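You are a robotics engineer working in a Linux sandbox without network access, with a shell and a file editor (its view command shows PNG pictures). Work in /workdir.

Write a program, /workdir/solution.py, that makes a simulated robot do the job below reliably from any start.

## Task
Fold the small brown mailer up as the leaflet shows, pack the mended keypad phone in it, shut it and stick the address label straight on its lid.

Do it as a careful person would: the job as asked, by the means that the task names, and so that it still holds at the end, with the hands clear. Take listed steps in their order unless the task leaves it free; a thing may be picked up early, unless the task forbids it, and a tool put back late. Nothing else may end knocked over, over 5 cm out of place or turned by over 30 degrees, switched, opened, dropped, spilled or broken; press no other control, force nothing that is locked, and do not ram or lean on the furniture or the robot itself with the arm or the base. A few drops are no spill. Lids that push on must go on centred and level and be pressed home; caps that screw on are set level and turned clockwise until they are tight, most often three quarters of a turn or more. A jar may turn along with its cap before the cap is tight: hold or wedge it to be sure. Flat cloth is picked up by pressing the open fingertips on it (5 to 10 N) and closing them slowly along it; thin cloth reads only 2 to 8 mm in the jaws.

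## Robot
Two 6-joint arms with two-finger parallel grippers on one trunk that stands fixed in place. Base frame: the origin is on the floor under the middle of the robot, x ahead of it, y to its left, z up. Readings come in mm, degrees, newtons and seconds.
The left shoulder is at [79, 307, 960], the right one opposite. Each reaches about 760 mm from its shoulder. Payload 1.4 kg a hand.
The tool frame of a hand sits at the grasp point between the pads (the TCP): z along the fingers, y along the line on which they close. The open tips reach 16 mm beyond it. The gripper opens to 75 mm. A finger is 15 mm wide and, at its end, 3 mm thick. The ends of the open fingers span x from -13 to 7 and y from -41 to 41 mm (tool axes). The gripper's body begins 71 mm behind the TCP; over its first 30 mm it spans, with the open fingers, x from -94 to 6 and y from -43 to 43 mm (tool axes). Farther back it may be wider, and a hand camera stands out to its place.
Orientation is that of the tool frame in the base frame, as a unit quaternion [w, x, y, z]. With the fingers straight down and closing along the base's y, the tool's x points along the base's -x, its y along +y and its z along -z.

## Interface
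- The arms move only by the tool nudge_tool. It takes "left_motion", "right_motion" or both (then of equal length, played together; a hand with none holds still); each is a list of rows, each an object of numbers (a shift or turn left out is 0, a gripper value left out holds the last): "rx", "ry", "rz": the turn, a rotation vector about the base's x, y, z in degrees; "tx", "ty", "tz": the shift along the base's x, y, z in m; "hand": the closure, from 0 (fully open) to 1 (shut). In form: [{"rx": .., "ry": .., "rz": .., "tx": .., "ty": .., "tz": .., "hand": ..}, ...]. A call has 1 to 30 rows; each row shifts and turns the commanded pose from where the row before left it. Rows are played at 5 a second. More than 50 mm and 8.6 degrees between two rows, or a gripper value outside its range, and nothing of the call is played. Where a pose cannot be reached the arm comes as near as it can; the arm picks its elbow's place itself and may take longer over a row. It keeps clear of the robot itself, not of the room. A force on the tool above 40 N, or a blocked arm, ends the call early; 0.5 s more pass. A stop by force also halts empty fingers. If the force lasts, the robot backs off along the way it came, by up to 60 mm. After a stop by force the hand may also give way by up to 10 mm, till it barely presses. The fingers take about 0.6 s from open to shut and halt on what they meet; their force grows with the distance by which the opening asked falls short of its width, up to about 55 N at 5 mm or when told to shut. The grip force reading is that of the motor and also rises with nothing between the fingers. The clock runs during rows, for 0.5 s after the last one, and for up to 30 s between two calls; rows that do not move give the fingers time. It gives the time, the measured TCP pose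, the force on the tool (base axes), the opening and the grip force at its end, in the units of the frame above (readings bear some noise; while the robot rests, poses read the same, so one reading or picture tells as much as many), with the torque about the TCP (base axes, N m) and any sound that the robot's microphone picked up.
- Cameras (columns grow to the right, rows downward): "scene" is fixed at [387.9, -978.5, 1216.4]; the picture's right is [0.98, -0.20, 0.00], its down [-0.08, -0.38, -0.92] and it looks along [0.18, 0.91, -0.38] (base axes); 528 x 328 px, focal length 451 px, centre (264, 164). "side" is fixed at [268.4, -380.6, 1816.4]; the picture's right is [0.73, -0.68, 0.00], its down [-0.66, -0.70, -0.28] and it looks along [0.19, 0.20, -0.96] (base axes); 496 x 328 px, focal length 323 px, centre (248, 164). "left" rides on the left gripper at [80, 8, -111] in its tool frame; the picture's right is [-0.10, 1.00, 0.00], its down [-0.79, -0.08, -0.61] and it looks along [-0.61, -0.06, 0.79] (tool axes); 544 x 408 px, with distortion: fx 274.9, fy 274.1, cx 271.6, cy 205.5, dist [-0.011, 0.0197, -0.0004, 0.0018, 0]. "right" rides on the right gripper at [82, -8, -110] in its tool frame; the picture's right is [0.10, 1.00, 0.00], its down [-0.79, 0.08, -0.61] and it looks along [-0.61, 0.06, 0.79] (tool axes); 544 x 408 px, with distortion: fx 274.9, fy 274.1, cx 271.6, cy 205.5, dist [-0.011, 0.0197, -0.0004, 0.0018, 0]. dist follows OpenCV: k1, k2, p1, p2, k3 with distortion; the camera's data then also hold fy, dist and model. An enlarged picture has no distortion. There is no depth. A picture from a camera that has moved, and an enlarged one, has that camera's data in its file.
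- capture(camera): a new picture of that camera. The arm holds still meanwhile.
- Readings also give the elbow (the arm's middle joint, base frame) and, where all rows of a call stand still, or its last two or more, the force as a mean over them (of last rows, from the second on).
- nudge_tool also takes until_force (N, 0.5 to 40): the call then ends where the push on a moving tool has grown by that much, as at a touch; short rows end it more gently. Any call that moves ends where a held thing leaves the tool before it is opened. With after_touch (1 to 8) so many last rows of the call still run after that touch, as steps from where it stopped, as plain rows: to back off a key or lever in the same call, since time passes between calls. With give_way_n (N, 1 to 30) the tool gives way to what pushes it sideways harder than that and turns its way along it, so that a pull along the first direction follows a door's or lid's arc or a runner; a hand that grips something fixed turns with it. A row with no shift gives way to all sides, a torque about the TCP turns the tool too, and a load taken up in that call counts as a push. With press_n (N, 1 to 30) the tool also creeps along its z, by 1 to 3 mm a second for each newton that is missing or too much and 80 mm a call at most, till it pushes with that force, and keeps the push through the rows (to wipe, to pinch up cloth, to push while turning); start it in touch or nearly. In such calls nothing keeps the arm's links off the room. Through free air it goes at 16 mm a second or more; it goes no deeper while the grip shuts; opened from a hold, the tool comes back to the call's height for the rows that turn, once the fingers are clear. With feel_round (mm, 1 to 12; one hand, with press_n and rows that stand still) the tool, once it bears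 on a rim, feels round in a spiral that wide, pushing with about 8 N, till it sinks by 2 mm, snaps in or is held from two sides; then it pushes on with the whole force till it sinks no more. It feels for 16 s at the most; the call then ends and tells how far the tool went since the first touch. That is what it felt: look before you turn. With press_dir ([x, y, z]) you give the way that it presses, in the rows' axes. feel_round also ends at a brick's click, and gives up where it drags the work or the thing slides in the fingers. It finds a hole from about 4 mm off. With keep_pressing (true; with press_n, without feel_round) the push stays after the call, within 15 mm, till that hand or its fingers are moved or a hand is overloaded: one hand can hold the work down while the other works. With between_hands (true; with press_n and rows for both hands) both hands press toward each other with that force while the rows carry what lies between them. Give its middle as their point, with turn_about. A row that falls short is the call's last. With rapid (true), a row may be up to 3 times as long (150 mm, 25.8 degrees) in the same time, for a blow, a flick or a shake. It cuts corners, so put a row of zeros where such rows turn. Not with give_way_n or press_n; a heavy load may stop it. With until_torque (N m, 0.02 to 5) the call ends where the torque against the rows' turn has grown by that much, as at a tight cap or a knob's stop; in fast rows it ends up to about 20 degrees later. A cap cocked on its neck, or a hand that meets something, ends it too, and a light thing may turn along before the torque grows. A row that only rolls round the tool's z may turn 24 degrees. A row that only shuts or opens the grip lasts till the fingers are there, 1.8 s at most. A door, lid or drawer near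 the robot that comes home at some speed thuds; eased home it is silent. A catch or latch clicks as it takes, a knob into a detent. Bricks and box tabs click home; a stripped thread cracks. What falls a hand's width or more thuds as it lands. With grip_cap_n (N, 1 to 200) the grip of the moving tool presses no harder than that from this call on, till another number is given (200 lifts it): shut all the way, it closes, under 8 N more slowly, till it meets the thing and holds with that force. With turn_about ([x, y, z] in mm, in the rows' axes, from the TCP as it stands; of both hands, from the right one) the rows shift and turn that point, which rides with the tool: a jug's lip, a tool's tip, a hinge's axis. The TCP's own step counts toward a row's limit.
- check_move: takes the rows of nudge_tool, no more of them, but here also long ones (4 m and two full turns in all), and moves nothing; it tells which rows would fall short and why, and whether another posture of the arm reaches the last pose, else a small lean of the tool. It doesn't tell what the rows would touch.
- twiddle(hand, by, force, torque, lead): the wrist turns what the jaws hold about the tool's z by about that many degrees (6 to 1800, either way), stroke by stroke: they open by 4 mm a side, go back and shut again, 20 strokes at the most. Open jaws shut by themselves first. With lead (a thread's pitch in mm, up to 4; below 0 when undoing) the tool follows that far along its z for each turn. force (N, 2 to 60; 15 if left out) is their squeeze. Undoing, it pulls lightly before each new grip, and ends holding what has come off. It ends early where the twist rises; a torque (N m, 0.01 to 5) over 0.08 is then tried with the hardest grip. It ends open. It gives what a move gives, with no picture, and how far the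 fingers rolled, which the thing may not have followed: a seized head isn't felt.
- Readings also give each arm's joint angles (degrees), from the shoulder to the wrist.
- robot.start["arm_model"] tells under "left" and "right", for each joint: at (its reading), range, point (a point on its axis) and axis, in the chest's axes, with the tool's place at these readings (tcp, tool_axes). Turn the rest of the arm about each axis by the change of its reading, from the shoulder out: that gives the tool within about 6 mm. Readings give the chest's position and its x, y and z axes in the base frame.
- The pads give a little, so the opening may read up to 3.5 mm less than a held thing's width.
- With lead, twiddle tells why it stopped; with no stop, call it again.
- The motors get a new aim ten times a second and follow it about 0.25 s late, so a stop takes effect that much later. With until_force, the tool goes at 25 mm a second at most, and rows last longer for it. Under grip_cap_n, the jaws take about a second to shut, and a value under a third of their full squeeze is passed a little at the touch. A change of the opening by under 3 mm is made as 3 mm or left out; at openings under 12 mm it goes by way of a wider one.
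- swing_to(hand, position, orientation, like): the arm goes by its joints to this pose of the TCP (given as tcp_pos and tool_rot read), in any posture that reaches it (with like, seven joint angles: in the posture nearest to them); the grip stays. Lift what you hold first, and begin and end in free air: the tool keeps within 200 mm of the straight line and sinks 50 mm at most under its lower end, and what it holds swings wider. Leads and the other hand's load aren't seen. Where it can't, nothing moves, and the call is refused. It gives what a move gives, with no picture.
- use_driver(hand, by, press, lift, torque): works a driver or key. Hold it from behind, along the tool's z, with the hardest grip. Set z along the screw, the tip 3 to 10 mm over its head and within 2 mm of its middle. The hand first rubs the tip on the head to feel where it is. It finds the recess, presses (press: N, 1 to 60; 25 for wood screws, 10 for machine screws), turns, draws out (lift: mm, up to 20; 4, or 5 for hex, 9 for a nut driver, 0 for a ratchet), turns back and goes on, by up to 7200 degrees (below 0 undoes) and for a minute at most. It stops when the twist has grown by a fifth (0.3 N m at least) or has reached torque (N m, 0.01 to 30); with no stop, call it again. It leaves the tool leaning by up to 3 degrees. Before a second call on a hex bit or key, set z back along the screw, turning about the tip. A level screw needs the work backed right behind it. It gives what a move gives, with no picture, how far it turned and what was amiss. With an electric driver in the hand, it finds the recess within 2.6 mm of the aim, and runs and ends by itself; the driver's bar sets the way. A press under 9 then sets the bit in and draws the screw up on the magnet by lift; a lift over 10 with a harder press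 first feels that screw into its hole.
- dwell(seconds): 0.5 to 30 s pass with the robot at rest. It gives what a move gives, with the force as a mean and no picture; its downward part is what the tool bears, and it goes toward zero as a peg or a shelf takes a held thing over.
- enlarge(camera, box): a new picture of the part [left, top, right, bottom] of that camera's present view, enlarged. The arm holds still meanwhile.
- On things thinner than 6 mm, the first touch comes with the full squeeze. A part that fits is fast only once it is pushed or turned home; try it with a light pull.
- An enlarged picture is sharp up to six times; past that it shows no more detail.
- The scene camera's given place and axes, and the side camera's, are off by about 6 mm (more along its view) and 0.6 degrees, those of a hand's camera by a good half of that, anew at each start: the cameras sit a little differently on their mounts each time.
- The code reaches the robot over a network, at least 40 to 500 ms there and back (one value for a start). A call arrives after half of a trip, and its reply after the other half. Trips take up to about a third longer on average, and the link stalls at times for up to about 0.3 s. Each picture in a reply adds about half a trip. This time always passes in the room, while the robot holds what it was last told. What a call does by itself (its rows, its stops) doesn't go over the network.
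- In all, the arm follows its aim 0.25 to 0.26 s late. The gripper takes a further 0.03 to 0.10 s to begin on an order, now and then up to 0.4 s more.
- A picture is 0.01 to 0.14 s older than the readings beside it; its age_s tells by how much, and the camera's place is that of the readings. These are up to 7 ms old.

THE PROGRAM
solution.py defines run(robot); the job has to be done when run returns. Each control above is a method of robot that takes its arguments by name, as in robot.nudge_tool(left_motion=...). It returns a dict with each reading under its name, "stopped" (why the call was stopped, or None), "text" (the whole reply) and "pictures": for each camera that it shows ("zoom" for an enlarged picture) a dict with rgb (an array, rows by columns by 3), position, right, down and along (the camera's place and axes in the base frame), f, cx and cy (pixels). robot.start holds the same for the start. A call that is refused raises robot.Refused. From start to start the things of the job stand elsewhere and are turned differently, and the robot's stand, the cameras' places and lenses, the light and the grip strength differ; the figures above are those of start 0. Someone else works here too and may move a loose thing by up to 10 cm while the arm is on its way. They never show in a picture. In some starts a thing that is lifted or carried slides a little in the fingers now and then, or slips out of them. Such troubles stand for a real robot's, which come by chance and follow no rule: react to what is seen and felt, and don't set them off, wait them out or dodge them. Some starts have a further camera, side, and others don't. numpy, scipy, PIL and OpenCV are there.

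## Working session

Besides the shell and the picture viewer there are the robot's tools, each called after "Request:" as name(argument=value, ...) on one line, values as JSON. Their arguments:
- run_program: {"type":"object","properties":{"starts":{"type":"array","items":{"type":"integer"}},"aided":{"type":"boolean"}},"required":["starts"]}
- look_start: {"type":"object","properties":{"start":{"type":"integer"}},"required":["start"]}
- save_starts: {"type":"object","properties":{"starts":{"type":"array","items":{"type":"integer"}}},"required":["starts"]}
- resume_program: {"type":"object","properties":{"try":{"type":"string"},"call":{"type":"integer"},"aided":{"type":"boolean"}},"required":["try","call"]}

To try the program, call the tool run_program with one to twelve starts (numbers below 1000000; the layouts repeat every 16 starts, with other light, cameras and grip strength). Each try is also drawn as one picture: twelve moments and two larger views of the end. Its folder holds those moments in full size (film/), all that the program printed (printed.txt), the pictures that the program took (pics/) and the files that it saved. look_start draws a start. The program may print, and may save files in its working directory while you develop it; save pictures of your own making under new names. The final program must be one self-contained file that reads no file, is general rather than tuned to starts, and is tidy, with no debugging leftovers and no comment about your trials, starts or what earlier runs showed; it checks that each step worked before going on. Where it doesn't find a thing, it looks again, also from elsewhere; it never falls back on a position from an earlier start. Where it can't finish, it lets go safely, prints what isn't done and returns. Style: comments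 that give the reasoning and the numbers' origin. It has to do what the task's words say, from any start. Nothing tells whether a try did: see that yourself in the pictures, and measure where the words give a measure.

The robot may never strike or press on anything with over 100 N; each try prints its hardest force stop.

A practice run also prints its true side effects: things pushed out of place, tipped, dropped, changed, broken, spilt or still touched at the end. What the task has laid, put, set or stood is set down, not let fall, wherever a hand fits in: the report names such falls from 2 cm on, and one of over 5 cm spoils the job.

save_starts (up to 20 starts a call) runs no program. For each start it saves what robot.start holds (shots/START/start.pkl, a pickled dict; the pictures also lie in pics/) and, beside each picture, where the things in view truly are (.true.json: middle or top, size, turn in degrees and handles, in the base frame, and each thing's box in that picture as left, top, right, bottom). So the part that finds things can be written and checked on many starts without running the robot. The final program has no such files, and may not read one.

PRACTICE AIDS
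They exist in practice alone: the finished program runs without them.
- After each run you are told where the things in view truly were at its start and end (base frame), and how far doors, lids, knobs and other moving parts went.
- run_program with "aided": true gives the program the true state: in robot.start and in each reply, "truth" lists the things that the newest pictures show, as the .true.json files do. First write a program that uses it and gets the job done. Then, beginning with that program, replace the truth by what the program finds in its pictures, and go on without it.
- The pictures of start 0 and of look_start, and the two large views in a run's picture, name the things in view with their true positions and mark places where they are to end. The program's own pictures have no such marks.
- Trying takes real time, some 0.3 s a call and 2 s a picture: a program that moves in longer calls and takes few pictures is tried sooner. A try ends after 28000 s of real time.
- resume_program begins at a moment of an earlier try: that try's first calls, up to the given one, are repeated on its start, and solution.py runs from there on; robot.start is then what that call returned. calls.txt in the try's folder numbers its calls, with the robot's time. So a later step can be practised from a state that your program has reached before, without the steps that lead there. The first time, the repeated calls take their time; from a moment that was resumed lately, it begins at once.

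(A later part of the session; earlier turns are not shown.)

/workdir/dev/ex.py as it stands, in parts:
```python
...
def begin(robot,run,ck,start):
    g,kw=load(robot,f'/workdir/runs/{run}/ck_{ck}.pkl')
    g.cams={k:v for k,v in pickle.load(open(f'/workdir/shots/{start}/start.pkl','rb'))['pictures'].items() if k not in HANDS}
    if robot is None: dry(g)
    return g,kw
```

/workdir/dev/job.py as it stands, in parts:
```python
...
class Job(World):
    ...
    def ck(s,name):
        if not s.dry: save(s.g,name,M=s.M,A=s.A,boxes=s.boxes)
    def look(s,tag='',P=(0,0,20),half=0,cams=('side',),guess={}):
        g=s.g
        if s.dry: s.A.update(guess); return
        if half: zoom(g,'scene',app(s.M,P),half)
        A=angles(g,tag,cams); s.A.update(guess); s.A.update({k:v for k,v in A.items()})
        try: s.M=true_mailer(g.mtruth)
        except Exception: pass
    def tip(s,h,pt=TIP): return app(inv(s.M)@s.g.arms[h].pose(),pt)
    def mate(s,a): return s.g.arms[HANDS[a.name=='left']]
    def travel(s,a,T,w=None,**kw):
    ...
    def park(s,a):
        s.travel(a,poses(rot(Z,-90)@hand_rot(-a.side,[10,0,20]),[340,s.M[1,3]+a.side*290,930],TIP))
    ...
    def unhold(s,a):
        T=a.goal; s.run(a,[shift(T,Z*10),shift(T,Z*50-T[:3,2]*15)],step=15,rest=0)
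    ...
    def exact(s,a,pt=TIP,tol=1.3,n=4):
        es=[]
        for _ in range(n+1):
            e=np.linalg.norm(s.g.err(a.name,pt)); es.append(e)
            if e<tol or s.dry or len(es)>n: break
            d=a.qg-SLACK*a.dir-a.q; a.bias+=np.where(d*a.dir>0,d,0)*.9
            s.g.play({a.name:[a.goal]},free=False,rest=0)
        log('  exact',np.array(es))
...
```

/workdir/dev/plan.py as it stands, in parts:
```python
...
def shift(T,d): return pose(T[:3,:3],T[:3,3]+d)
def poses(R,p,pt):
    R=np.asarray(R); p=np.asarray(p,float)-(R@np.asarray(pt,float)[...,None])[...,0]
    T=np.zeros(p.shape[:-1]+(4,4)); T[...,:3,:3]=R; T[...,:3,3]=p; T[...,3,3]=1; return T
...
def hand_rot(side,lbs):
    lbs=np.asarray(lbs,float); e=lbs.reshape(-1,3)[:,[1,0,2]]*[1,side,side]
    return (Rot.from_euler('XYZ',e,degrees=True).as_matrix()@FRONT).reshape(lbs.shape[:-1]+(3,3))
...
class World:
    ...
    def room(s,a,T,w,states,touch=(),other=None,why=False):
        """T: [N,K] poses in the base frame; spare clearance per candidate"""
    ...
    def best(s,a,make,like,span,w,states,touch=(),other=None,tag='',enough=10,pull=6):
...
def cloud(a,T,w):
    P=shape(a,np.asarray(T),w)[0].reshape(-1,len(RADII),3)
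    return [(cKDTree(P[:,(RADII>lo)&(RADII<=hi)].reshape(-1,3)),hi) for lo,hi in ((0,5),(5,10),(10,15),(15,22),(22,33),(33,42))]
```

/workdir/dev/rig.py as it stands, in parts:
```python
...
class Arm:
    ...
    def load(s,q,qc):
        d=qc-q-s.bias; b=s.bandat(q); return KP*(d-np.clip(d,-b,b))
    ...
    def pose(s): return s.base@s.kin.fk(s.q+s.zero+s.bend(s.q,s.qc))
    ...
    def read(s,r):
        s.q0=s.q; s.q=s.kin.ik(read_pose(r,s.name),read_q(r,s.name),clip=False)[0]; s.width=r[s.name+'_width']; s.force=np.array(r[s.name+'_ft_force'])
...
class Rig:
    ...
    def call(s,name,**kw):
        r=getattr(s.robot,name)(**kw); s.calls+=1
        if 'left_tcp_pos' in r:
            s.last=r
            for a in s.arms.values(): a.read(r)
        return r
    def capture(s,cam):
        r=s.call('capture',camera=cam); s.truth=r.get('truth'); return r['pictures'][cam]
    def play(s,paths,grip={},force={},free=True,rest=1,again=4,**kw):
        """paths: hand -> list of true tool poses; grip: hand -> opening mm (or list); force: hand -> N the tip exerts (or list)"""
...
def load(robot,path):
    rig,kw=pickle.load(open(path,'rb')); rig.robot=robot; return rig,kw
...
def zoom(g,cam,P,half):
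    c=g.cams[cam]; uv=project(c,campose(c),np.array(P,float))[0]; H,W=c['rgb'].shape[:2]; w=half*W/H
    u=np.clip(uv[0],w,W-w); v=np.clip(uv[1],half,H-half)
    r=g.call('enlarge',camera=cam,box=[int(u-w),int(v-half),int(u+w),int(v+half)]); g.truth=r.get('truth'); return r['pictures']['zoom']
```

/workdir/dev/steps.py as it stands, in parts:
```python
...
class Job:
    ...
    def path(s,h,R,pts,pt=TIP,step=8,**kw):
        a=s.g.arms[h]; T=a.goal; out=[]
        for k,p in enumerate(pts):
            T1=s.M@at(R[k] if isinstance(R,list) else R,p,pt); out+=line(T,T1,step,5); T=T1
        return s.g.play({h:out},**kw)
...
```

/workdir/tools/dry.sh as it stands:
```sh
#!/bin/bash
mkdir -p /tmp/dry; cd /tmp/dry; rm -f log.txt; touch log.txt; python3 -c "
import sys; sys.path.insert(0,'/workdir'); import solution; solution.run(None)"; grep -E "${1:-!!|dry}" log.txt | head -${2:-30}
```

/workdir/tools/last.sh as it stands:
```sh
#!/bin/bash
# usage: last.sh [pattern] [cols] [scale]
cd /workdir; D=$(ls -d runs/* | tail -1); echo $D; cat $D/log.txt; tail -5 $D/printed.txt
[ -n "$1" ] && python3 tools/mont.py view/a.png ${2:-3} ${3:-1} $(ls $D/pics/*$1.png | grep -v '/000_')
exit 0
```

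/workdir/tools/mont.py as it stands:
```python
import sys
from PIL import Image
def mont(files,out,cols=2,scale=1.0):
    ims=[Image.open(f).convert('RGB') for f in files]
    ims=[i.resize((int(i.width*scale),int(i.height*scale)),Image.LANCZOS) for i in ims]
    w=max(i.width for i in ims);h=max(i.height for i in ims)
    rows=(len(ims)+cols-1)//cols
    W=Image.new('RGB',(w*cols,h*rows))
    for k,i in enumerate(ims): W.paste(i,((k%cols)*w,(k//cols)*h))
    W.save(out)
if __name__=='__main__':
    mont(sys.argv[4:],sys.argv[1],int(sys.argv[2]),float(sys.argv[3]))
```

```bash
cd /workdir && tools/last.sh zoom 4 0.65 | grep -v plan | sed 's/ | seen.*//' | sed -E 's/ [LR](in|top|out|bear|fear)=[0-9]+//g' | grep -v checkpoint | cut -c1-330; grep checkpoint runs/064_start10/log.txt | tail -2
```

```text
runs/064_start10
  exact [1.4]
  guide 2.0:F0,-2 e-0,-1 w-1
   [u 2 #667] ([416.0, 5.0, 741.0], -90.0, 0) Lwing=81 Rwing=81 back=90 front=90 lid=1 tuck=72
  guide 3.0:F-0,-2 e-0,-4 w1
   [u 3 #670] ([416.0, 5.0, 741.0], -90.0, 0) Lwing=81 Rwing=81 back=90 front=90 lid=6 tuck=85
  guide 4.0:F0,-3 e6,-5 w0 | 4.0:F0,-3 e3,-2 w0
   [u 4 #674] ([416.0, 5.0, 741.0], -90.0, 0) Lwing=81 Rwing=81 back=91 front=90 lid=11 tuck=108
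  guide 5.0:F1,-4 e-7,-7 w-0 | 5.0:F0,-5 e-4,-6 w0 | 5.0:F0,-6 e-2,-2 w-0
   [u 5 #679] ([416.0, 5.0, 741.0], -90.0, 0) Lwing=81 Rwing=81 back=91 front=90 lid=18 tuck=130
  guide 
  room {'front': 16, 'lid': 16, 'tuck': 17}
  at [  5.7  -6.5 106.6] want [  8.   -4.  105.9] [ 4.7 -4.3  3.9]
  w 22.9
   [lid 35 #683] ([411.0, 6.0, 741.0], -90.0, 0) Lwing=83 Rwing=83 back=91 front=90 lid=34 tuck=139
  at [  4.6 -24.1  83.9] want [  8.  -20.9  82.5] [ 0.9 -1.6  3.5]
  w 23.0
   [lid 55 #686] ([411.0, 6.0, 741.0], -90.0, 0) Lwing=87 Rwing=87 back=91 front=90 lid=54 tuck=139
  at [  7.  -31.   51.3] want [  8.  -28.8  53.3] [ 0.1 -0.2  4.9]
  w 23.2
   [lid 76 #689] ([417.0, 4.0, 741.0], -90.0, 0) Lwing=88 Rwing=88 back=91 front=90 lid=78 tuck=133
  at [ 10.6 -19.6  63.5] want [  8.  -22.3  62.9] [ 0.6  0.1 -2. ]
   [u 1 #692] ([421.0, 1.0, 741.0], -90.0, 0) Lwing=88 Rwing=88 back=91 front=89 lid=78 tuck=119
  at [ 11.  -18.4  64.5] want [  8.  -22.3  62.9] [-3.   2.7  2.9]
   [u 2 #695] ([419.0, 1.0, 741.0], -90.0, 0) Lwing=88 Rwing=88 back=91 front=89 lid=78 tuck=99
  at [  9.3 -17.3  61.6] want [  8.  -22.3  60.9] [-4.4  2.6  1.7]
   [u 3 #698] ([418.0, 2.0, 741.0], -90.0, 0) Lwing=88 Rwing=88 back=91 front=89 lid=79 tuck=98
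  at [  6.1 -19.9  53. ] want [  8.  -22.3  52.9] [ 4.4 -1.5  2.3]
   [u 4 #701] ([415.0, 4.0, 741.0], -90.0, 0) Lwing=88 Rwing=88 back=91 front=89 lid=85 tuck=93
  at [  6.3 -20.3  45.8] want [  8.  -22.3  48. ] [-0.9  0.9  9.4]
   [u 5 #704] ([415.0, 4.0, 741.0], -90.0, 0) Lwing=88 Rwing=88 back=91 front=89 lid=91 tuck=88
  at [  5.  -20.8  44.9] want [  8.  -22.3  48. ] [ 3.6 -1.9 11.8]
   [u 6 #707] ([415.0, 4.0, 741.0], -90.0, 0) Lwing=88 Rwing=88 back=91 front=89 lid=91 tuck=88
   [let go #712] ([415.0, 4.0, 741.0], -90.0, 0) Lwing=88 Rwing=88 back=91 front=89 lid=91 tuck=88
== checkpoint p6 call 707 t 1012.8
== checkpoint shut call 712 t 1022.9
```

View /workdir/view/a.png

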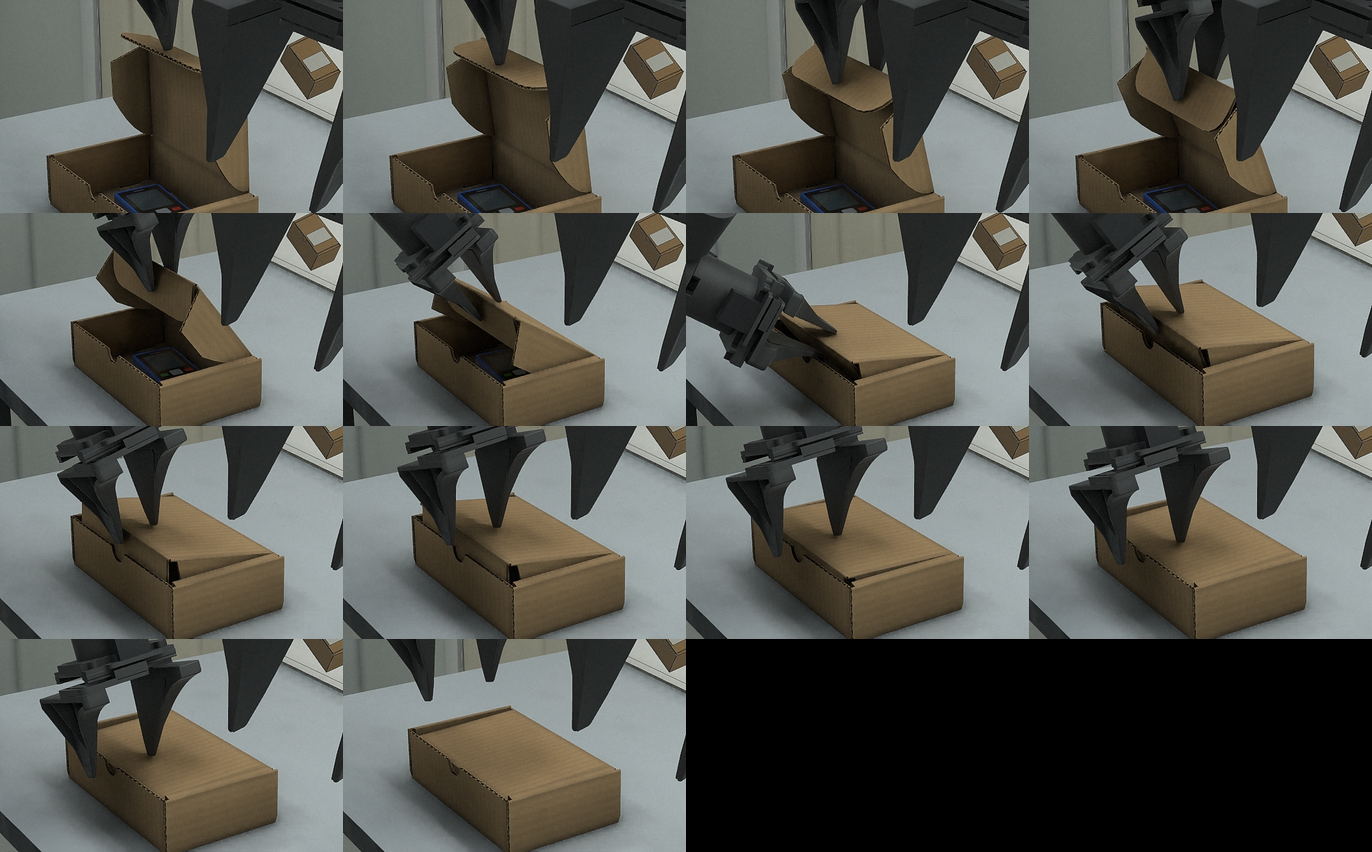

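```bash
cd /workdir && cat > solution.py <<'E'
import sys; sys.path.insert(0,'/workdir/dev')
from job import *
def run(robot):
    g,kw=begin(robot,'064_start10','shut',10); s=j=Job(g,**kw); o=g.right; a=g.left
    log(s.boxes)
    s.travel(a,poses(rot(Z,-90)@hand_rot(-1,[10,20,20]),[280,380,960],TIP))
    s.travel(o,poses(rot(Z,-90)@hand_rot(1,[10,20,20]),[230,-480,1000],TIP))
    if s.dry: return
    zoom(g,'scene',[530,-251,805],30); zoom(g,'side',[530,-251,805],30)
    for t in g.truth:
        if 'label' in t['name']: log(t)
    zoom(g,'side',[800,150,740],55); zoom(g,'scene',[800,150,740],45)
    R=rot([0,1,0],-25)@DOWN
    s.travel(o,poses(R,[450,-250,870],TIP),75); g.capture('right')
    s.ck('label0')
E
tools/dry.sh 'plan|!!|room|aim|want|dry| w |trunk'; python3 - <<'E'
import json
for t in json.load(open('/workdir/shots/10/pics/000_side.true.json'))['things'] if 0 else []: print(t)
E
ls shots/10 shots/10/pics | head -20
```

```text
{'trunk': (array([[  1.,   0.,   0.,   0.],
shots/10:
pics
start.pkl

shots/10/pics:
000_left.json
000_left.png
000_left.true.json
000_right.json
000_right.png
000_right.true.json
000_scene.json
000_scene.png
000_scene.true.json
000_side.json
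000_side.png
000_side.true.json
```

Request:
resume_program(try="064_start10", call=712, aided=true)

```text
start 10: the program ran to its end; ended at 1032 s after 8 calls; force stops 0; side effects: none; picture: runs/065_start10/film.png
truly, at the start (base frame, mm): small brown mailer middle [401.0, 29.0, 741.0], turned -82.0 degrees; mended keypad phone middle [525.0, 246.0, 748.0], turned -43.0 degrees; small brown mailer inside top [405.0, 29.0, 743.0], turned -82.0 degrees; address label middle [524.0, -251.0, 815.0], turned -97.0 degrees; small brown mailer left inner wall middle [376.0, 199.0, 741.0], turned to 0.0 degrees (shut 90.0, open 0.0); small brown mailer left wall top middle [380.0, 172.0, 741.0], turned to 0.0 degrees (shut 90.0, open 0.0); label feeder middle [562.0, -256.0, 777.0], turned -97.0 degrees; small brown mailer left front ear middle [309.0, 130.0, 741.0], turned to -0.0 degrees (shut 90.0, open 0.0); small brown mailer left outer wall middle [384.0, 145.0, 741.0], turned to 0.0 degrees (shut 90.0, open 0.0); small brown mailer right inner wall middle [425.0, -141.0, 741.0], turned to 0.0 degrees (shut 90.0, open 0.0); small brown mailer right front ear middle [341.0, -94.0, 741.0], turned to -0.0 degrees (shut 90.0, open 0.0); small brown mailer right wall top middle [421.0, -115.0, 741.0], turned to 0.0 degrees (shut 90.0, open 0.0); small brown mailer left back ear middle [461.0, 151.0, 741.0], turned to 0.0 degrees (shut 90.0, open 0.0)
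truly, at the end (base frame, mm): small brown mailer middle [415.0, 4.0, 741.0], turned -90.0 degrees; mended keypad phone middle [421.0, -8.0, 751.0], turned -95.0 degrees; small brown mailer inside top [419.0, 4.0, 743.0], turned -90.0 degrees; address label middle [524.0, -251.0, 815.0], turned -97.0 degrees; label feeder middle [562.0, -256.0, 777.0], turned -97.0 degrees; small brown mailer right wall top middle [415.0, -86.0, 790.0], turned to 77.0 degrees (shut 90.0, open 0.0); small brown mailer right outer wall middle [415.0, -90.0, 766.0], turned to 89.6 degrees (shut 90.0, open 0.0); small brown mailer right back ear middle [446.0, -86.0, 764.0], turned to 89.5 degrees (shut 90.0, open 0.0); small brown mailer right inner wall middle [415.0, -83.0, 767.0], turned to 102.0 degrees (shut 90.0, open 0.0); small brown mailer right lid wing middle [415.0, -79.0, 770.0], turned to 88.7 degrees (shut 90.0, open 0.0); small brown mailer right front ear middle [384.0, -86.0, 765.0], turned to 89.5 degrees (shut 90.0, open 0.0); small brown mailer lid middle [416.0, 4.0, 787.0], turned to 91.0 degrees (shut 90.0, open 0.0); small brown mailer back wall middle [469.0, 4.0, 766.0], turned to 91.5 degrees (shut 90.0, open 0.0); small brown mailer tuck flap middle [364.0, 4.0, 764.0], turned to 88.4 degrees (shut 90.0, open 0.0); small brown mailer front wall middle [361.0, 4.0, 765.0], turned to 89.0 degrees (shut 90.0, open 0.0); small brown mailer left lid wing middle [415.0, 86.0, 770.0], turned to 88.7 degrees (shut 90.0, open 0.0)
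truly, parts that move: small brown mailer left inner wall turns from 90 (shut) to 0 (open) degrees: 0 at the start, 0 to 101.5 on the way, 101.5 at the end; small brown mailer left wall top turns from 90 (shut) to 0 (open) degrees: 0 at the start, 0 to 77.4 on the way, 77.4 at the end; small brown mailer left front ear turns from 90 (shut) to 0 (open) degrees: -0 at the start, -0 to -0 on the way, -0 at the end; small brown mailer left outer wall turns from 90 (shut) to 0 (open) degrees: 0 at the start, 0 to 89.6 on the way, 89.6 at the end; small brown mailer right inner wall turns from 90 (shut) to 0 (open) degrees: 0 at the start, 0 to 102 on the way, 102 at the end; small brown mailer right front ear turns from 90 (shut) to 0 (open) degrees: -0 at the start, -0 to 90 on the way, 89.5 at the end; small brown mailer right wall top turns from 90 (shut) to 0 (open) degrees: 0 at the start, 0 to 77 on the way, 77 at the end; small brown mailer left back ear turns from 90 (shut) to 0 (open) degrees: 0 at the start, 0 to 0 on the way, 0 at the end
```

```bash
cd /workdir && tools/last.sh | tail -8 | cut -c1-400; python3 tools/mont.py view/a.png 3 1 $(ls runs/065_start10/pics/*.png | grep -v /000_)
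```

```text
       [   0. ,    0. ,    0. ,    1. ]]), array([60, 59, 38])), 'label': (array([[  -0.1,    1. ,    0. ,  524. ],
       [  -1. ,   -0.1,    0. , -251. ],
       [   0. ,    0. ,    1. ,  810. ],
       [   0. ,    0. ,    0. ,    1. ]]), array([30, 45,  8]))}
  !! off its command right [-0.4 -1.8 -0.9 -0.1 -2.4 -2.1]
{'name': 'address label', 'centre': [524.0, -251.0, 815.0], 'size': [60.0, 90.0, 0.0], 'yaw': -97.0, 'tilt': 0, 'foot_top_z': [814.0, 816.0]}
  !! off its command right [ 0.5  0.2 -0.6 -2.1  2.4 -0.1]
== checkpoint label0 call 720 t 1031.9
```

View /workdir/view/a.png

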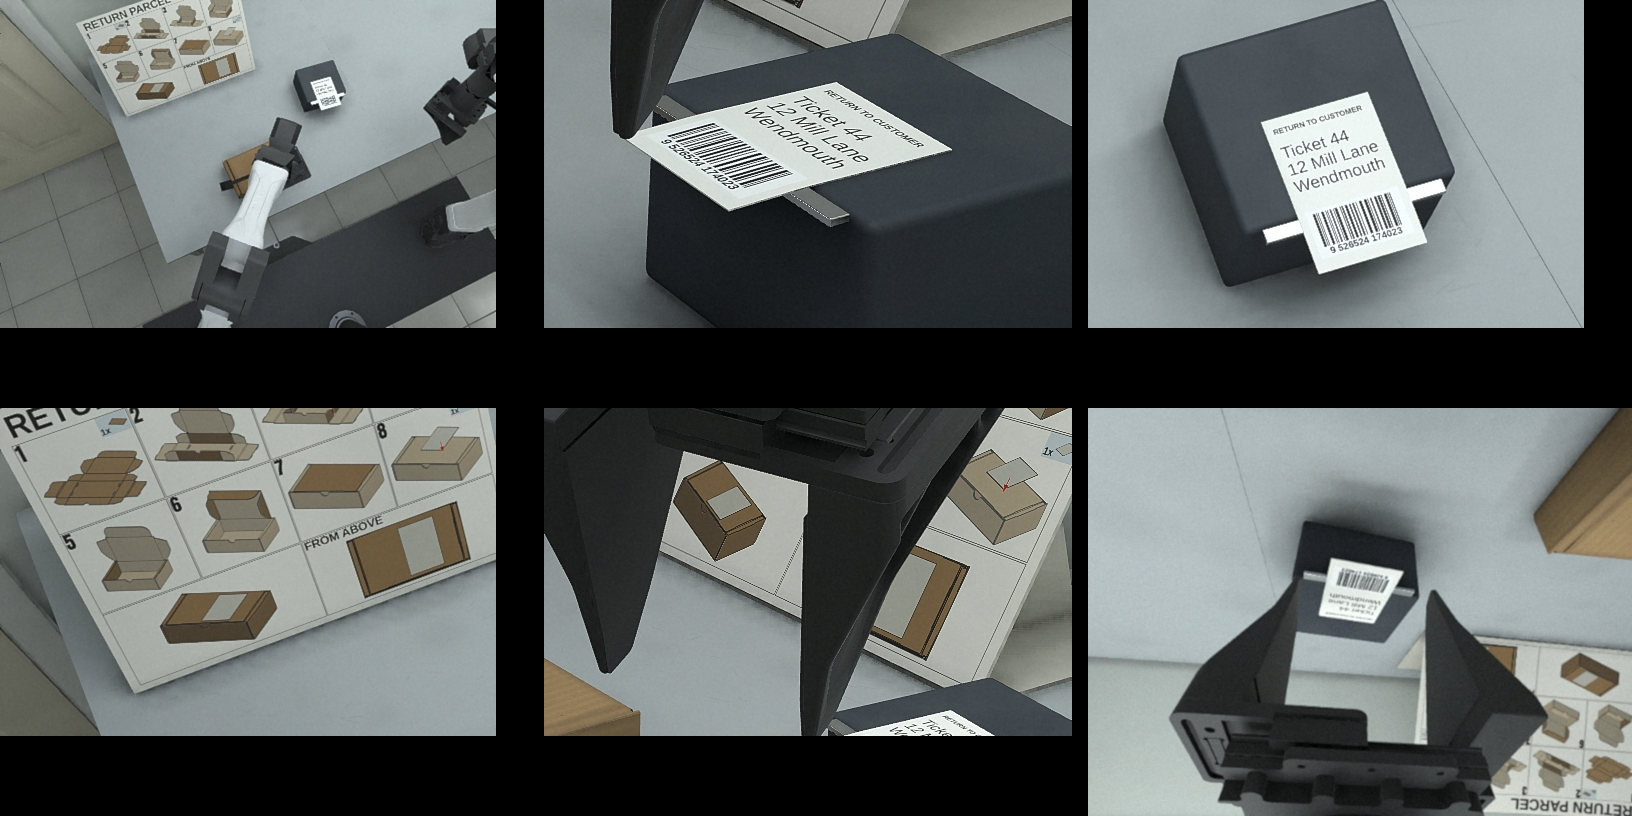

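```bash
cd /workdir && python3 - <<'E'
s=open('dev/job.py').read()
s+='''    def peel(s,a,L,pitch=58,deep=11):
        G=lambda y,z,p=pitch:L@at(hand_rot(-a.side,[0,p,90]),[0,-45+deep+y,z]); P=app(L,[0,-20,10]); s.boxes.pop('label',0)
        def show(tag,P=P,half=35):
            if s.dry: return
            zoom(s.g,'scene',P,half); log(tag,app(inv(L),a.tip()),a.width,a.force,[t for t in s.g.truth if 'address' in t['name']])
        log('  room',s.room(a,np.array([[G(-40,25),G(0,0)]]),24,[s.A],why=True))
        s.travel(a,G(-40,25),26,grip_cap_n=20); s.run(a,[G(-16,6),G(0,0)],step=6,free=True); s.exact(a); show('round')
        s.g.play({a.name:[a.goal]*8},grip={a.name:0},free=False); show('gripped'); s.ck('gripped')
        for y,z in ((0,10),(0,25),(5,45),(10,70),(10,100)):
            s.run(a,[G(y,z)],step=5); show('up %d'%z,P+Z*z/2,40)
        s.ck('peeled')
'''
open('dev/job.py','w').write(s)
E
cat > solution.py <<'E'
import sys; sys.path.insert(0,'/workdir/dev')
from job import *
def run(robot):
    g,kw=begin(robot,'065_start10','label0',10); s=j=Job(g,**kw); o=g.right; a=g.left
    s.peel(o,pose(rot(Z,-97),[524,-251,815]))
E
tools/dry.sh 'plan|!!|room|aim|want|dry'
```

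```text
  room {'feeder': 3, 'reach': 28, 'Ltop': 31}
```

Request:
resume_program(try="065_start10", call=720, aided=true)

```text
start 10: the program ran to its end; ended at 1054 s after 19 calls; force stops 0; side effects: post label is still touched; picture: runs/066_start10/film.png
truly, at the start (base frame, mm): small brown mailer middle [401.0, 29.0, 741.0], turned -82.0 degrees; mended keypad phone middle [525.0, 246.0, 748.0], turned -43.0 degrees; small brown mailer inside top [405.0, 29.0, 743.0], turned -82.0 degrees; address label middle [524.0, -251.0, 815.0], turned -97.0 degrees; small brown mailer left inner wall middle [376.0, 199.0, 741.0], turned to 0.0 degrees (shut 90.0, open 0.0); small brown mailer left wall top middle [380.0, 172.0, 741.0], turned to 0.0 degrees (shut 90.0, open 0.0); label feeder middle [562.0, -256.0, 777.0], turned -97.0 degrees; small brown mailer left front ear middle [309.0, 130.0, 741.0], turned to -0.0 degrees (shut 90.0, open 0.0); small brown mailer left outer wall middle [384.0, 145.0, 741.0], turned to 0.0 degrees (shut 90.0, open 0.0); small brown mailer right inner wall middle [425.0, -141.0, 741.0], turned to 0.0 degrees (shut 90.0, open 0.0); small brown mailer right front ear middle [341.0, -94.0, 741.0], turned to -0.0 degrees (shut 90.0, open 0.0); small brown mailer right wall top middle [421.0, -115.0, 741.0], turned to 0.0 degrees (shut 90.0, open 0.0); small brown mailer left back ear middle [461.0, 151.0, 741.0], turned to 0.0 degrees (shut 90.0, open 0.0)
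truly, at the end (base frame, mm): small brown mailer inside top [419.0, 4.0, 743.0], turned -90.0 degrees; address label middle [526.0, -253.0, 889.0], turned -98.0 degrees; label feeder middle [562.0, -256.0, 777.0], turned -97.0 degrees; small brown mailer right wall top middle [415.0, -86.0, 790.0], turned to 77.0 degrees (shut 90.0, open 0.0); small brown mailer right outer wall middle [415.0, -90.0, 766.0], turned to 89.6 degrees (shut 90.0, open 0.0); small brown mailer right inner wall middle [415.0, -83.0, 767.0], turned to 102.0 degrees (shut 90.0, open 0.0); small brown mailer right lid wing middle [415.0, -79.0, 770.0], turned to 88.7 degrees (shut 90.0, open 0.0); small brown mailer right front ear middle [384.0, -86.0, 765.0], turned to 89.5 degrees (shut 90.0, open 0.0); small brown mailer lid middle [416.0, 4.0, 787.0], turned to 91.0 degrees (shut 90.0, open 0.0); small brown mailer back wall middle [469.0, 4.0, 766.0], turned to 91.5 degrees (shut 90.0, open 0.0); small brown mailer tuck flap middle [364.0, 4.0, 764.0], turned to 88.4 degrees (shut 90.0, open 0.0); small brown mailer front wall middle [361.0, 4.0, 765.0], turned to 89.0 degrees (shut 90.0, open 0.0); small brown mailer left wall top middle [415.0, 94.0, 790.0], turned to 77.4 degrees (shut 90.0, open 0.0); small brown mailer left inner wall middle [415.0, 90.0, 767.0], turned to 101.5 degrees (shut 90.0, open 0.0); small brown mailer left outer wall middle [415.0, 97.0, 766.0], turned to 89.6 degrees (shut 90.0, open 0.0)
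truly, parts that move: small brown mailer left inner wall turns from 90 (shut) to 0 (open) degrees: 0 at the start, 0 to 101.5 on the way, 101.5 at the end; small brown mailer left wall top turns from 90 (shut) to 0 (open) degrees: 0 at the start, 0 to 77.4 on the way, 77.4 at the end; small brown mailer left front ear turns from 90 (shut) to 0 (open) degrees: -0 at the start, -0 to -0 on the way, -0 at the end; small brown mailer left outer wall turns from 90 (shut) to 0 (open) degrees: 0 at the start, 0 to 89.6 on the way, 89.6 at the end; small brown mailer right inner wall turns from 90 (shut) to 0 (open) degrees: 0 at the start, 0 to 102 on the way, 102 at the end; small brown mailer right front ear turns from 90 (shut) to 0 (open) degrees: -0 at the start, -0 to 89.5 on the way, 89.5 at the end; small brown mailer right wall top turns from 90 (shut) to 0 (open) degrees: 0 at the start, 0 to 77 on the way, 77 at the end; small brown mailer left back ear turns from 90 (shut) to 0 (open) degrees: 0 at the start, 0 to 0 on the way, 0 at the end
```

```bash
cd /workdir && tools/last.sh zoom 4 0.75 | cut -c1-330
```

```text
runs/066_start10
  room {'feeder': 3, 'reach': 28, 'Ltop': 31}
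  !! off its command right [-0.5  0.7  2.2 -5.2 -0.7 -4.1]
  !! off its command right [-0.9  1.2  0.3 -4.3 -2.4 -2.9]
  exact [8.2 7.  2.8 2.6 2.5]
round [ -0.  -33.    2.3] 25.7 [ 0.2 -1.  -3.3] [{'name': 'address label', 'centre': [524.0, -251.0, 815.0], 'size': [60.0, 90.0, 0.0], 'yaw': -97.0, 'tilt': 0, 'foot_top_z': [814.0, 816.0]}]
gripped [ -3.4 -30.2   9.9] 0.3 [-1.  -0.9 -1.7] [{'name': 'address label', 'centre': [527.0, -251.0, 823.0], 'size': [60.0, 90.0, 0.0], 'yaw': -97.0, 'tilt': 1, 'foot_top_z': [815.0, 832.0]}]
== checkpoint gripped call 729 t 1044.8
up 10 [ -1.5 -32.1  10.5] 0.3 [ 3.1  0.9 -4. ] [{'name': 'address label', 'centre': [524.0, -250.0, 824.0], 'size': [60.0, 90.0, 0.0], 'yaw': -98.0, 'tilt': 3, 'foot_top_z': [815.0, 833.0]}]
up 25 [ -0.9 -33.7  25.4] 0.3 [-0.1 -1.5 -4. ] [{'name': 'address label', 'centre': [522.0, -253.0, 831.0], 'size': [60.0, 90.0, 0.0], 'yaw': -98.0, 'tilt': 19, 'foot_top_z': [815.0, 847.0]}]
up 45 [ -1.1 -27.7  42.5] 0.3 [-0.6  0.8 -5. ] [{'name': 'address label', 'centre': [524.0, -250.0, 840.0], 'size': [60.0, 90.0, 0.0], 'yaw': -97.0, 'tilt': 33, 'foot_top_z': [815.0, 864.0]}]
up 70 [ -1.2 -22.2  65.8] 0.3 [ 0.3  0.8 -3.8] [{'name': 'address label', 'centre': [527.0, -251.0, 861.0], 'size': [60.0, 90.0, 0.0], 'yaw': -97.0, 'tilt': 39, 'foot_top_z': [833.0, 888.0]}]
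up 100 [ -1.7 -23.   95.7] 0.3 [-1.5 -1.2 -3.7] [{'name': 'address label', 'centre': [526.0, -253.0, 889.0], 'size': [60.0, 90.0, 0.0], 'yaw': -98.0, 'tilt': 38, 'foot_top_z': [861.0, 917.0]}]
== checkpoint peeled call 739 t 1054.3
```

View /workdir/view/a.png

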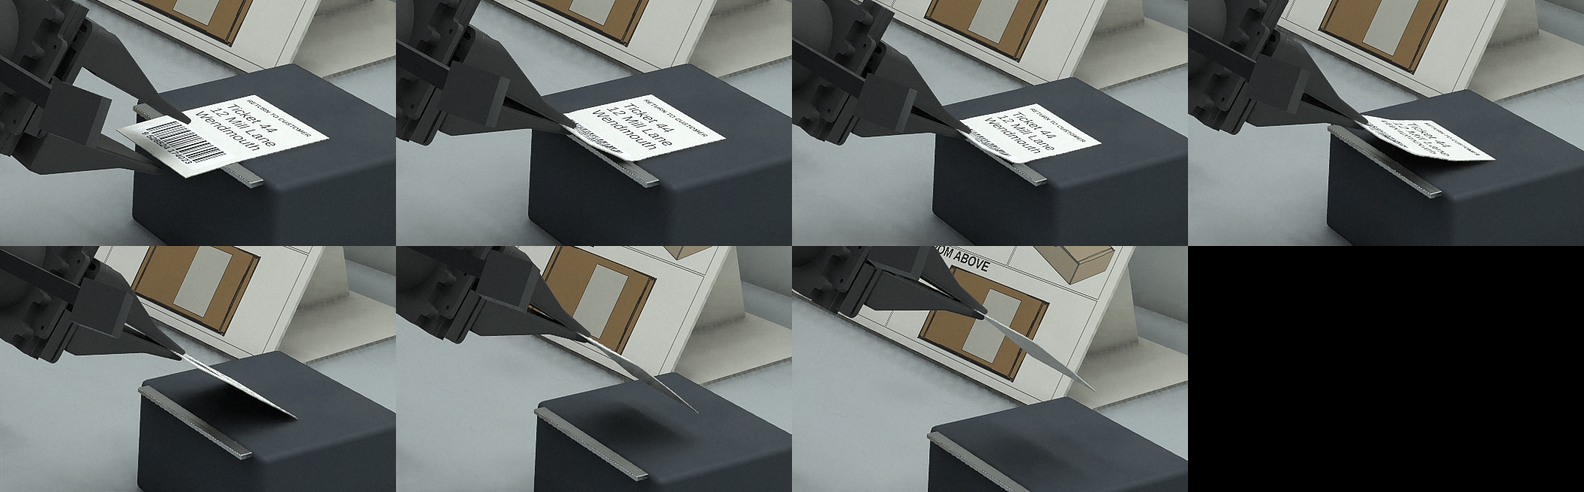

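```bash
cd /workdir && python3 - <<'E'
s=open('dev/job.py').read()
s+='''    def anchor(s,a):
        if s.dry: return
        T=a.kin.fk(a.q); x,y,z,w=Rot.from_matrix(T[:3,:3]).as_quat(); log('  before',(a.qc-a.q)/RAD,a.bias/RAD); q0=a.q.copy(); t=s.g.last['t']
        r=s.g.call('swing_to',hand=a.name,position=T[:3,3].tolist(),orientation=[w,x,y,z]); log(r['text'][:300].replace('\\n',' | '),r['t']-t)
        a.qc=q0; a.Tc=T; a.qg=a.q.copy(); a.goal=a.pose(); a.dir*=0; a.bias*=0; a.band=BAND.copy(); a.P=np.tile(np.diag([.4,.2])**2*RAD**2,(6,1,1)); log('  after',(a.qc-a.q)/RAD)
    def stick(s,a,X=18,deep=12):
        o=s.mate(a); M=s.M; free=90-deep; C=(X,0,55)
        def G(b,p,up=0,back=0): return M@at(hand_rot(-a.side,[0,p,90]),[X,46-free*np.cos(b*RAD)-back,46+free*np.sin(b*RAD)+up+2])
        def show(tag):
            if s.dry: return
            zoom(s.g,'scene',app(M,C),40); log(tag,s.tip(a.name),a.width,(a.qc-a.q)/RAD,[list(t.values())[1:] for t in s.g.truth if 'address' in t['name'] or t['name'].endswith('mailer')])
        K=[G(38,58,30),G(38,58,6),G(36,58),G(25,62),G(14,66),G(6,68)]; log('  room',s.room(a,np.array([K]),0,[s.A],why=True))
        H=s.best(o,lambda x:poses(hand_rot(-o.side,x),np.broadcast_to([X,18,46.],(len(x),3)),TIP)[:,None],[30,-5,60],[15,15,40],0,[s.A],('lid',),cloud(a,K[-1:],20),'press')[0][0]
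        s.travel(a,K[0]); s.run(a,K[1:2],step=8,free=True); s.exact(a,TIP,2,2); show('over')
        for T in K[2:]: s.run(a,[T],step=5); show('down')
        s.ck('laid'); s.travel(o,shift(H,Z*50),0,rest=0); s.run(o,[shift(H,Z*10)],step=12,free=True); s.g.play({o.name:[H]*4},force={o.name:[-Z*n for n in (1,3,5,6)]},free=False); show('pressed')
        s.g.play({a.name:[a.goal]*3},grip={a.name:14},free=False); show('open')
        for b in (8,16,30): s.run(a,[G(6,68,0,b)],step=3); show('back')
        s.run(a,[G(6,68,40,45)],step=12); s.unhold(o); show('free'); s.ck('stuck')
'''
open('dev/job.py','w').write(s)
E
cat > solution.py <<'E'
import sys; sys.path.insert(0,'/workdir/dev')
from job import *
def run(robot):
    g,kw=begin(robot,'066_start10','peeled',10); s=j=Job(g,**kw); o=g.right; a=g.left
    s.anchor(o); s.anchor(a); s.stick(o)
    s.travel(o,poses(rot(Z,-90)@hand_rot(1,[10,20,20]),[230,-480,1000],TIP)); s.park(a); s.look('end',(0,0,50),30)
    if not s.dry: zoom(g,'side',app(s.M,[0,0,46]),28); log([t for t in g.truth if 'address' in t['name']]); s.ck('end')
E
tools/dry.sh 'plan|!!|room|aim|want|dry'
```

```text
  room {'trunk': -8, 'front': 10, 'lid': 14}
  plan press left [30 -5 60] {'back': 15, 'Lwing': 17, 'Lin': 17}
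```

```bash
cd /workdir && sed -i 's/G(25,62),G(14,66),G(6,68)/G(25,59),G(14,60),G(6,60)/; s/G(6,68,/G(6,60,/g' dev/job.py && tools/dry.sh 'plan|!!|room|aim|want|dry'
```

```text
  room {'front': 13, 'lid': 16, 'trunk': 18}
  plan press left [30 -5 60] {'back': 15, 'Lwing': 17, 'Lin': 17}
```

Request:
resume_program(try="066_start10", call=739, aided=true)

```text
start 10: the program ran to its end; ended at 1093 s after 34 calls; force stops 0; side effects: none; picture: runs/067_start10/film.png
truly, at the start (base frame, mm): small brown mailer middle [401.0, 29.0, 741.0], turned -82.0 degrees; mended keypad phone middle [525.0, 246.0, 748.0], turned -43.0 degrees; small brown mailer inside top [405.0, 29.0, 743.0], turned -82.0 degrees; address label middle [524.0, -251.0, 815.0], turned -97.0 degrees; small brown mailer left inner wall middle [376.0, 199.0, 741.0], turned to 0.0 degrees (shut 90.0, open 0.0); small brown mailer left wall top middle [380.0, 172.0, 741.0], turned to 0.0 degrees (shut 90.0, open 0.0); label feeder middle [562.0, -256.0, 777.0], turned -97.0 degrees; small brown mailer left front ear middle [309.0, 130.0, 741.0], turned to -0.0 degrees (shut 90.0, open 0.0); small brown mailer left outer wall middle [384.0, 145.0, 741.0], turned to 0.0 degrees (shut 90.0, open 0.0); small brown mailer right inner wall middle [425.0, -141.0, 741.0], turned to 0.0 degrees (shut 90.0, open 0.0); small brown mailer right front ear middle [341.0, -94.0, 741.0], turned to -0.0 degrees (shut 90.0, open 0.0); small brown mailer right wall top middle [421.0, -115.0, 741.0], turned to 0.0 degrees (shut 90.0, open 0.0); small brown mailer left back ear middle [461.0, 151.0, 741.0], turned to 0.0 degrees (shut 90.0, open 0.0)
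truly, at the end (base frame, mm): small brown mailer middle [415.0, 4.0, 741.0], turned -90.0 degrees; small brown mailer inside top [419.0, 4.0, 743.0], turned -90.0 degrees; address label middle [416.0, -16.0, 789.0], turned -91.0 degrees; small brown mailer left wall top middle [415.0, 94.0, 790.0], turned to 77.4 degrees (shut 90.0, open 0.0); small brown mailer left outer wall middle [415.0, 98.0, 766.0], turned to 89.6 degrees (shut 90.0, open 0.0); small brown mailer left inner wall middle [415.0, 91.0, 767.0], turned to 101.5 degrees (shut 90.0, open 0.0); small brown mailer left lid wing middle [415.0, 86.0, 770.0], turned to 88.7 degrees (shut 90.0, open 0.0); small brown mailer lid middle [416.0, 4.0, 787.0], turned to 91.2 degrees (shut 90.0, open 0.0); small brown mailer front wall middle [361.0, 4.0, 765.0], turned to 89.2 degrees (shut 90.0, open 0.0); small brown mailer tuck flap middle [364.0, 4.0, 764.0], turned to 88.3 degrees (shut 90.0, open 0.0); small brown mailer back wall middle [469.0, 4.0, 766.0], turned to 91.3 degrees (shut 90.0, open 0.0); small brown mailer right wall top middle [415.0, -86.0, 790.0], turned to 76.9 degrees (shut 90.0, open 0.0); small brown mailer right lid wing middle [415.0, -78.0, 770.0], turned to 88.7 degrees (shut 90.0, open 0.0); small brown mailer right inner wall middle [415.0, -82.0, 767.0], turned to 102.0 degrees (shut 90.0, open 0.0); small brown mailer right front ear middle [384.0, -86.0, 765.0], turned to 89.5 degrees (shut 90.0, open 0.0); small brown mailer right outer wall middle [415.0, -89.0, 766.0], turned to 89.6 degrees (shut 90.0, open 0.0)
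truly, parts that move: small brown mailer left inner wall turns from 90 (shut) to 0 (open) degrees: 0 at the start, 0 to 101.5 on the way, 101.5 at the end; small brown mailer left wall top turns from 90 (shut) to 0 (open) degrees: 0 at the start, 0 to 77.4 on the way, 77.4 at the end; small brown mailer left front ear turns from 90 (shut) to 0 (open) degrees: -0 at the start, -0 to -0 on the way, -0 at the end; small brown mailer left outer wall turns from 90 (shut) to 0 (open) degrees: 0 at the start, 0 to 89.6 on the way, 89.6 at the end; small brown mailer right inner wall turns from 90 (shut) to 0 (open) degrees: 0 at the start, 0 to 102 on the way, 102 at the end; small brown mailer right front ear turns from 90 (shut) to 0 (open) degrees: -0 at the start, -0 to 89.5 on the way, 89.5 at the end; small brown mailer right wall top turns from 90 (shut) to 0 (open) degrees: 0 at the start, 0 to 77 on the way, 76.9 at the end; small brown mailer left back ear turns from 90 (shut) to 0 (open) degrees: 0 at the start, 0 to 0 on the way, 0 at the end
```

```bash
cd /workdir && tools/last.sh zoom 4 0.65 | cut -c1-420
```

```text
runs/067_start10
  before [-0.5 -1.7  0.1 -1.4 -0.8 -1.8] [-0.9  0.3  1.1 -3.9 -1.8 -2. ]
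t: 1055.3 | left_tcp_pos: [274.0, 384.0, 977.1] | left_tool_rot: [0.173, 0.212, 0.961, -0.047] | left_ft_force: [-2.9, -1.8, -2.1] | left_ft_torque: [0.06, -0.03, 0.07] | left_width: 56.2 | left_grip_force: 0.0 | left_joint angles: [-25.3, -14.9, 0.0, 117.4, 64.7, 73.6, -48.3] | left_elbow: [17.0, 280.0, 1215.1] | ri 1.0
  after [ 0.1 -0.   0.1 -0.3  0.1 -0. ]
  before [-0.3  0.7 -0.8  0.3 -0.8 -0.7] [-0.   0.3 -0.4  0.  -0.1 -0.3]
t: 1056.1 | left_tcp_pos: [274.1, 383.9, 977.2] | left_tool_rot: [0.173, 0.213, 0.961, -0.047] | left_ft_force: [0.7, 0.6, -0.2] | left_ft_torque: [0.04, -0.01, 0.01] | left_width: 56.2 | left_grip_force: 0.1 | left_joint angles: [-25.2, -14.9, 0.0, 117.5, 64.7, 73.7, -48.3] | left_elbow: [17.0, 280.0, 1215.1] | righ 0.7999999999999545
  after [-0.  -0.   0.  -0.  -0.   0.1]
  room {'front': 13, 'lid': 16, 'trunk': 18}
  plan press left [30 -5 60] {'back': 15, 'Lwing': 17, 'Lin': 17}
  exact [2.5 1.5]
over [ 18.1 -14.  102.2] 0.3 [ 0.2  0.9  1.  -1.3  0.9 -0.8] [[[415.0, 4.0, 741.0], [186.0, 108.0, 3.0], -90.0, 0, [740.0, 743.0]], [[427.0, -15.0, 824.0], [60.0, 90.0, 0.0], -91.0, 38, [797.0, 852.0]]]
down [ 18.9 -14.1  94.5] 0.3 [ 0.5  1.   0.6 -0.4 -0.4  0.8] [[[415.0, 4.0, 741.0], [186.0, 108.0, 3.0], -90.0, 0, [740.0, 743.0]], [[427.0, -16.0, 817.0], [60.0, 90.0, 0.0], -91.0, 36, [791.0, 843.0]]]
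down [ 19.3 -23.5  82.7] 0.3 [ 0.3  1.5  0.6 -1.5  1.2  0.2] [[[415.0, 4.0, 741.0], [186.0, 108.0, 3.0], -90.0, 0, [740.0, 743.0]], [[421.0, -17.0, 811.0], [60.0, 90.0, 0.0], -91.0, 26, [791.0, 832.0]]]
down [ 19.3 -28.7  67.3] 0.3 [ 0.3  1.2  0.6 -1.3  1.1  0.4] [[[415.0, 4.0, 741.0], [186.0, 108.0, 3.0], -90.0, 0, [740.0, 743.0]], [[419.0, -17.0, 804.0], [60.0, 90.0, 0.0], -91.0, 14, [791.0, 817.0]]]
down [ 18.8 -29.6  57.9] 0.3 [ 0.3  1.1 -0.9 -1.5  0.7  0.4] [[[415.0, 4.0, 741.0], [186.0, 108.0, 3.0], -90.0, 0, [740.0, 743.0]], [[418.0, -16.0, 799.0], [60.0, 90.0, 0.0], -91.0, 2, [790.0, 808.0]]]
== checkpoint laid call 753 t 1067.7
pressed [ 18.8 -29.4  57.4] 0.3 [ 0.2  0.8 -0.7 -1.5  0.5  0.5] [[[415.0, 4.0, 741.0], [186.0, 108.0, 3.0], -90.0, 0, [740.0, 743.0]], [[418.0, -16.0, 798.0], [60.0, 90.0, 0.0], -91.0, 3, [789.0, 807.0]]]
open [ 22.6 -31.1  55.4] 14.3 [ 0.2 -1.3  0.3  1.2 -0.9 -0.4] [[[415.0, 4.0, 741.0], [186.0, 108.0, 3.0], -90.0, 0, [740.0, 743.0]], [[416.0, -16.0, 793.0], [60.0, 90.0, 0.0], -91.0, 3, [789.0, 797.0]]]
back [ 20.3 -38.4  54.4] 14.3 [ 0.4 -1.2  0.5  1.   1.3  0.6] [[[415.0, 4.0, 741.0], [186.0, 108.0, 3.0], -90.0, 0, [740.0, 743.0]], [[416.0, -16.0, 791.0], [60.0, 90.0, 0.0], -91.0, 3, [789.0, 793.0]]]
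back [ 20.  -45.8  54.7] 14.3 [ 0.4 -1.3  0.6  1.3  1.1  0.6] [[[415.0, 4.0, 741.0], [186.0, 108.0, 3.0], -90.0, 0, [740.0, 743.0]], [[416.0, -16.0, 791.0], [60.0, 90.0, 0.0], -91.0, 3, [789.0, 793.0]]]
back [ 19.9 -60.4  52.9] 14.3 [ 0.3 -1.6  0.6  1.2  1.3  0.8] [[[415.0, 4.0, 741.0], [186.0, 108.0, 3.0], -90.0, 0, [740.0, 743.0]], [[416.0, -16.0, 791.0], [60.0, 90.0, 0.0], -91.0, 3, [789.0, 793.0]]]
free [ 22.1 -76.1  94.1] 14.3 [ 0.3 -1.1  0.4  0.5  1.1  0.5] [[[415.0, 4.0, 741.0], [186.0, 108.0, 3.0], -90.0, 0, [740.0, 743.0]], [[416.0, -16.0, 789.0], [60.0, 90.0, 0.0], -91.0, 3, [787.0, 791.0]]]
== checkpoint stuck call 768 t 1085.0
   [end #772] ([415.0, 4.0, 741.0], -90.0, 0) Lin=101 Lout=89 Ltop=77 Lwing=88 Rin=102 Rout=89 Rtop=76 Rwing=88 back=91 front=89 lid=91 tuck=88 | seen 12
[{'name': 'address label', 'centre': [416.0, -16.0, 789.0], 'size': [60.0, 90.0, 0.0], 'yaw': -91.0, 'tilt': 3, 'foot_top_z': [787.0, 791.0]}]
== checkpoint end call 773 t 1092.2
```

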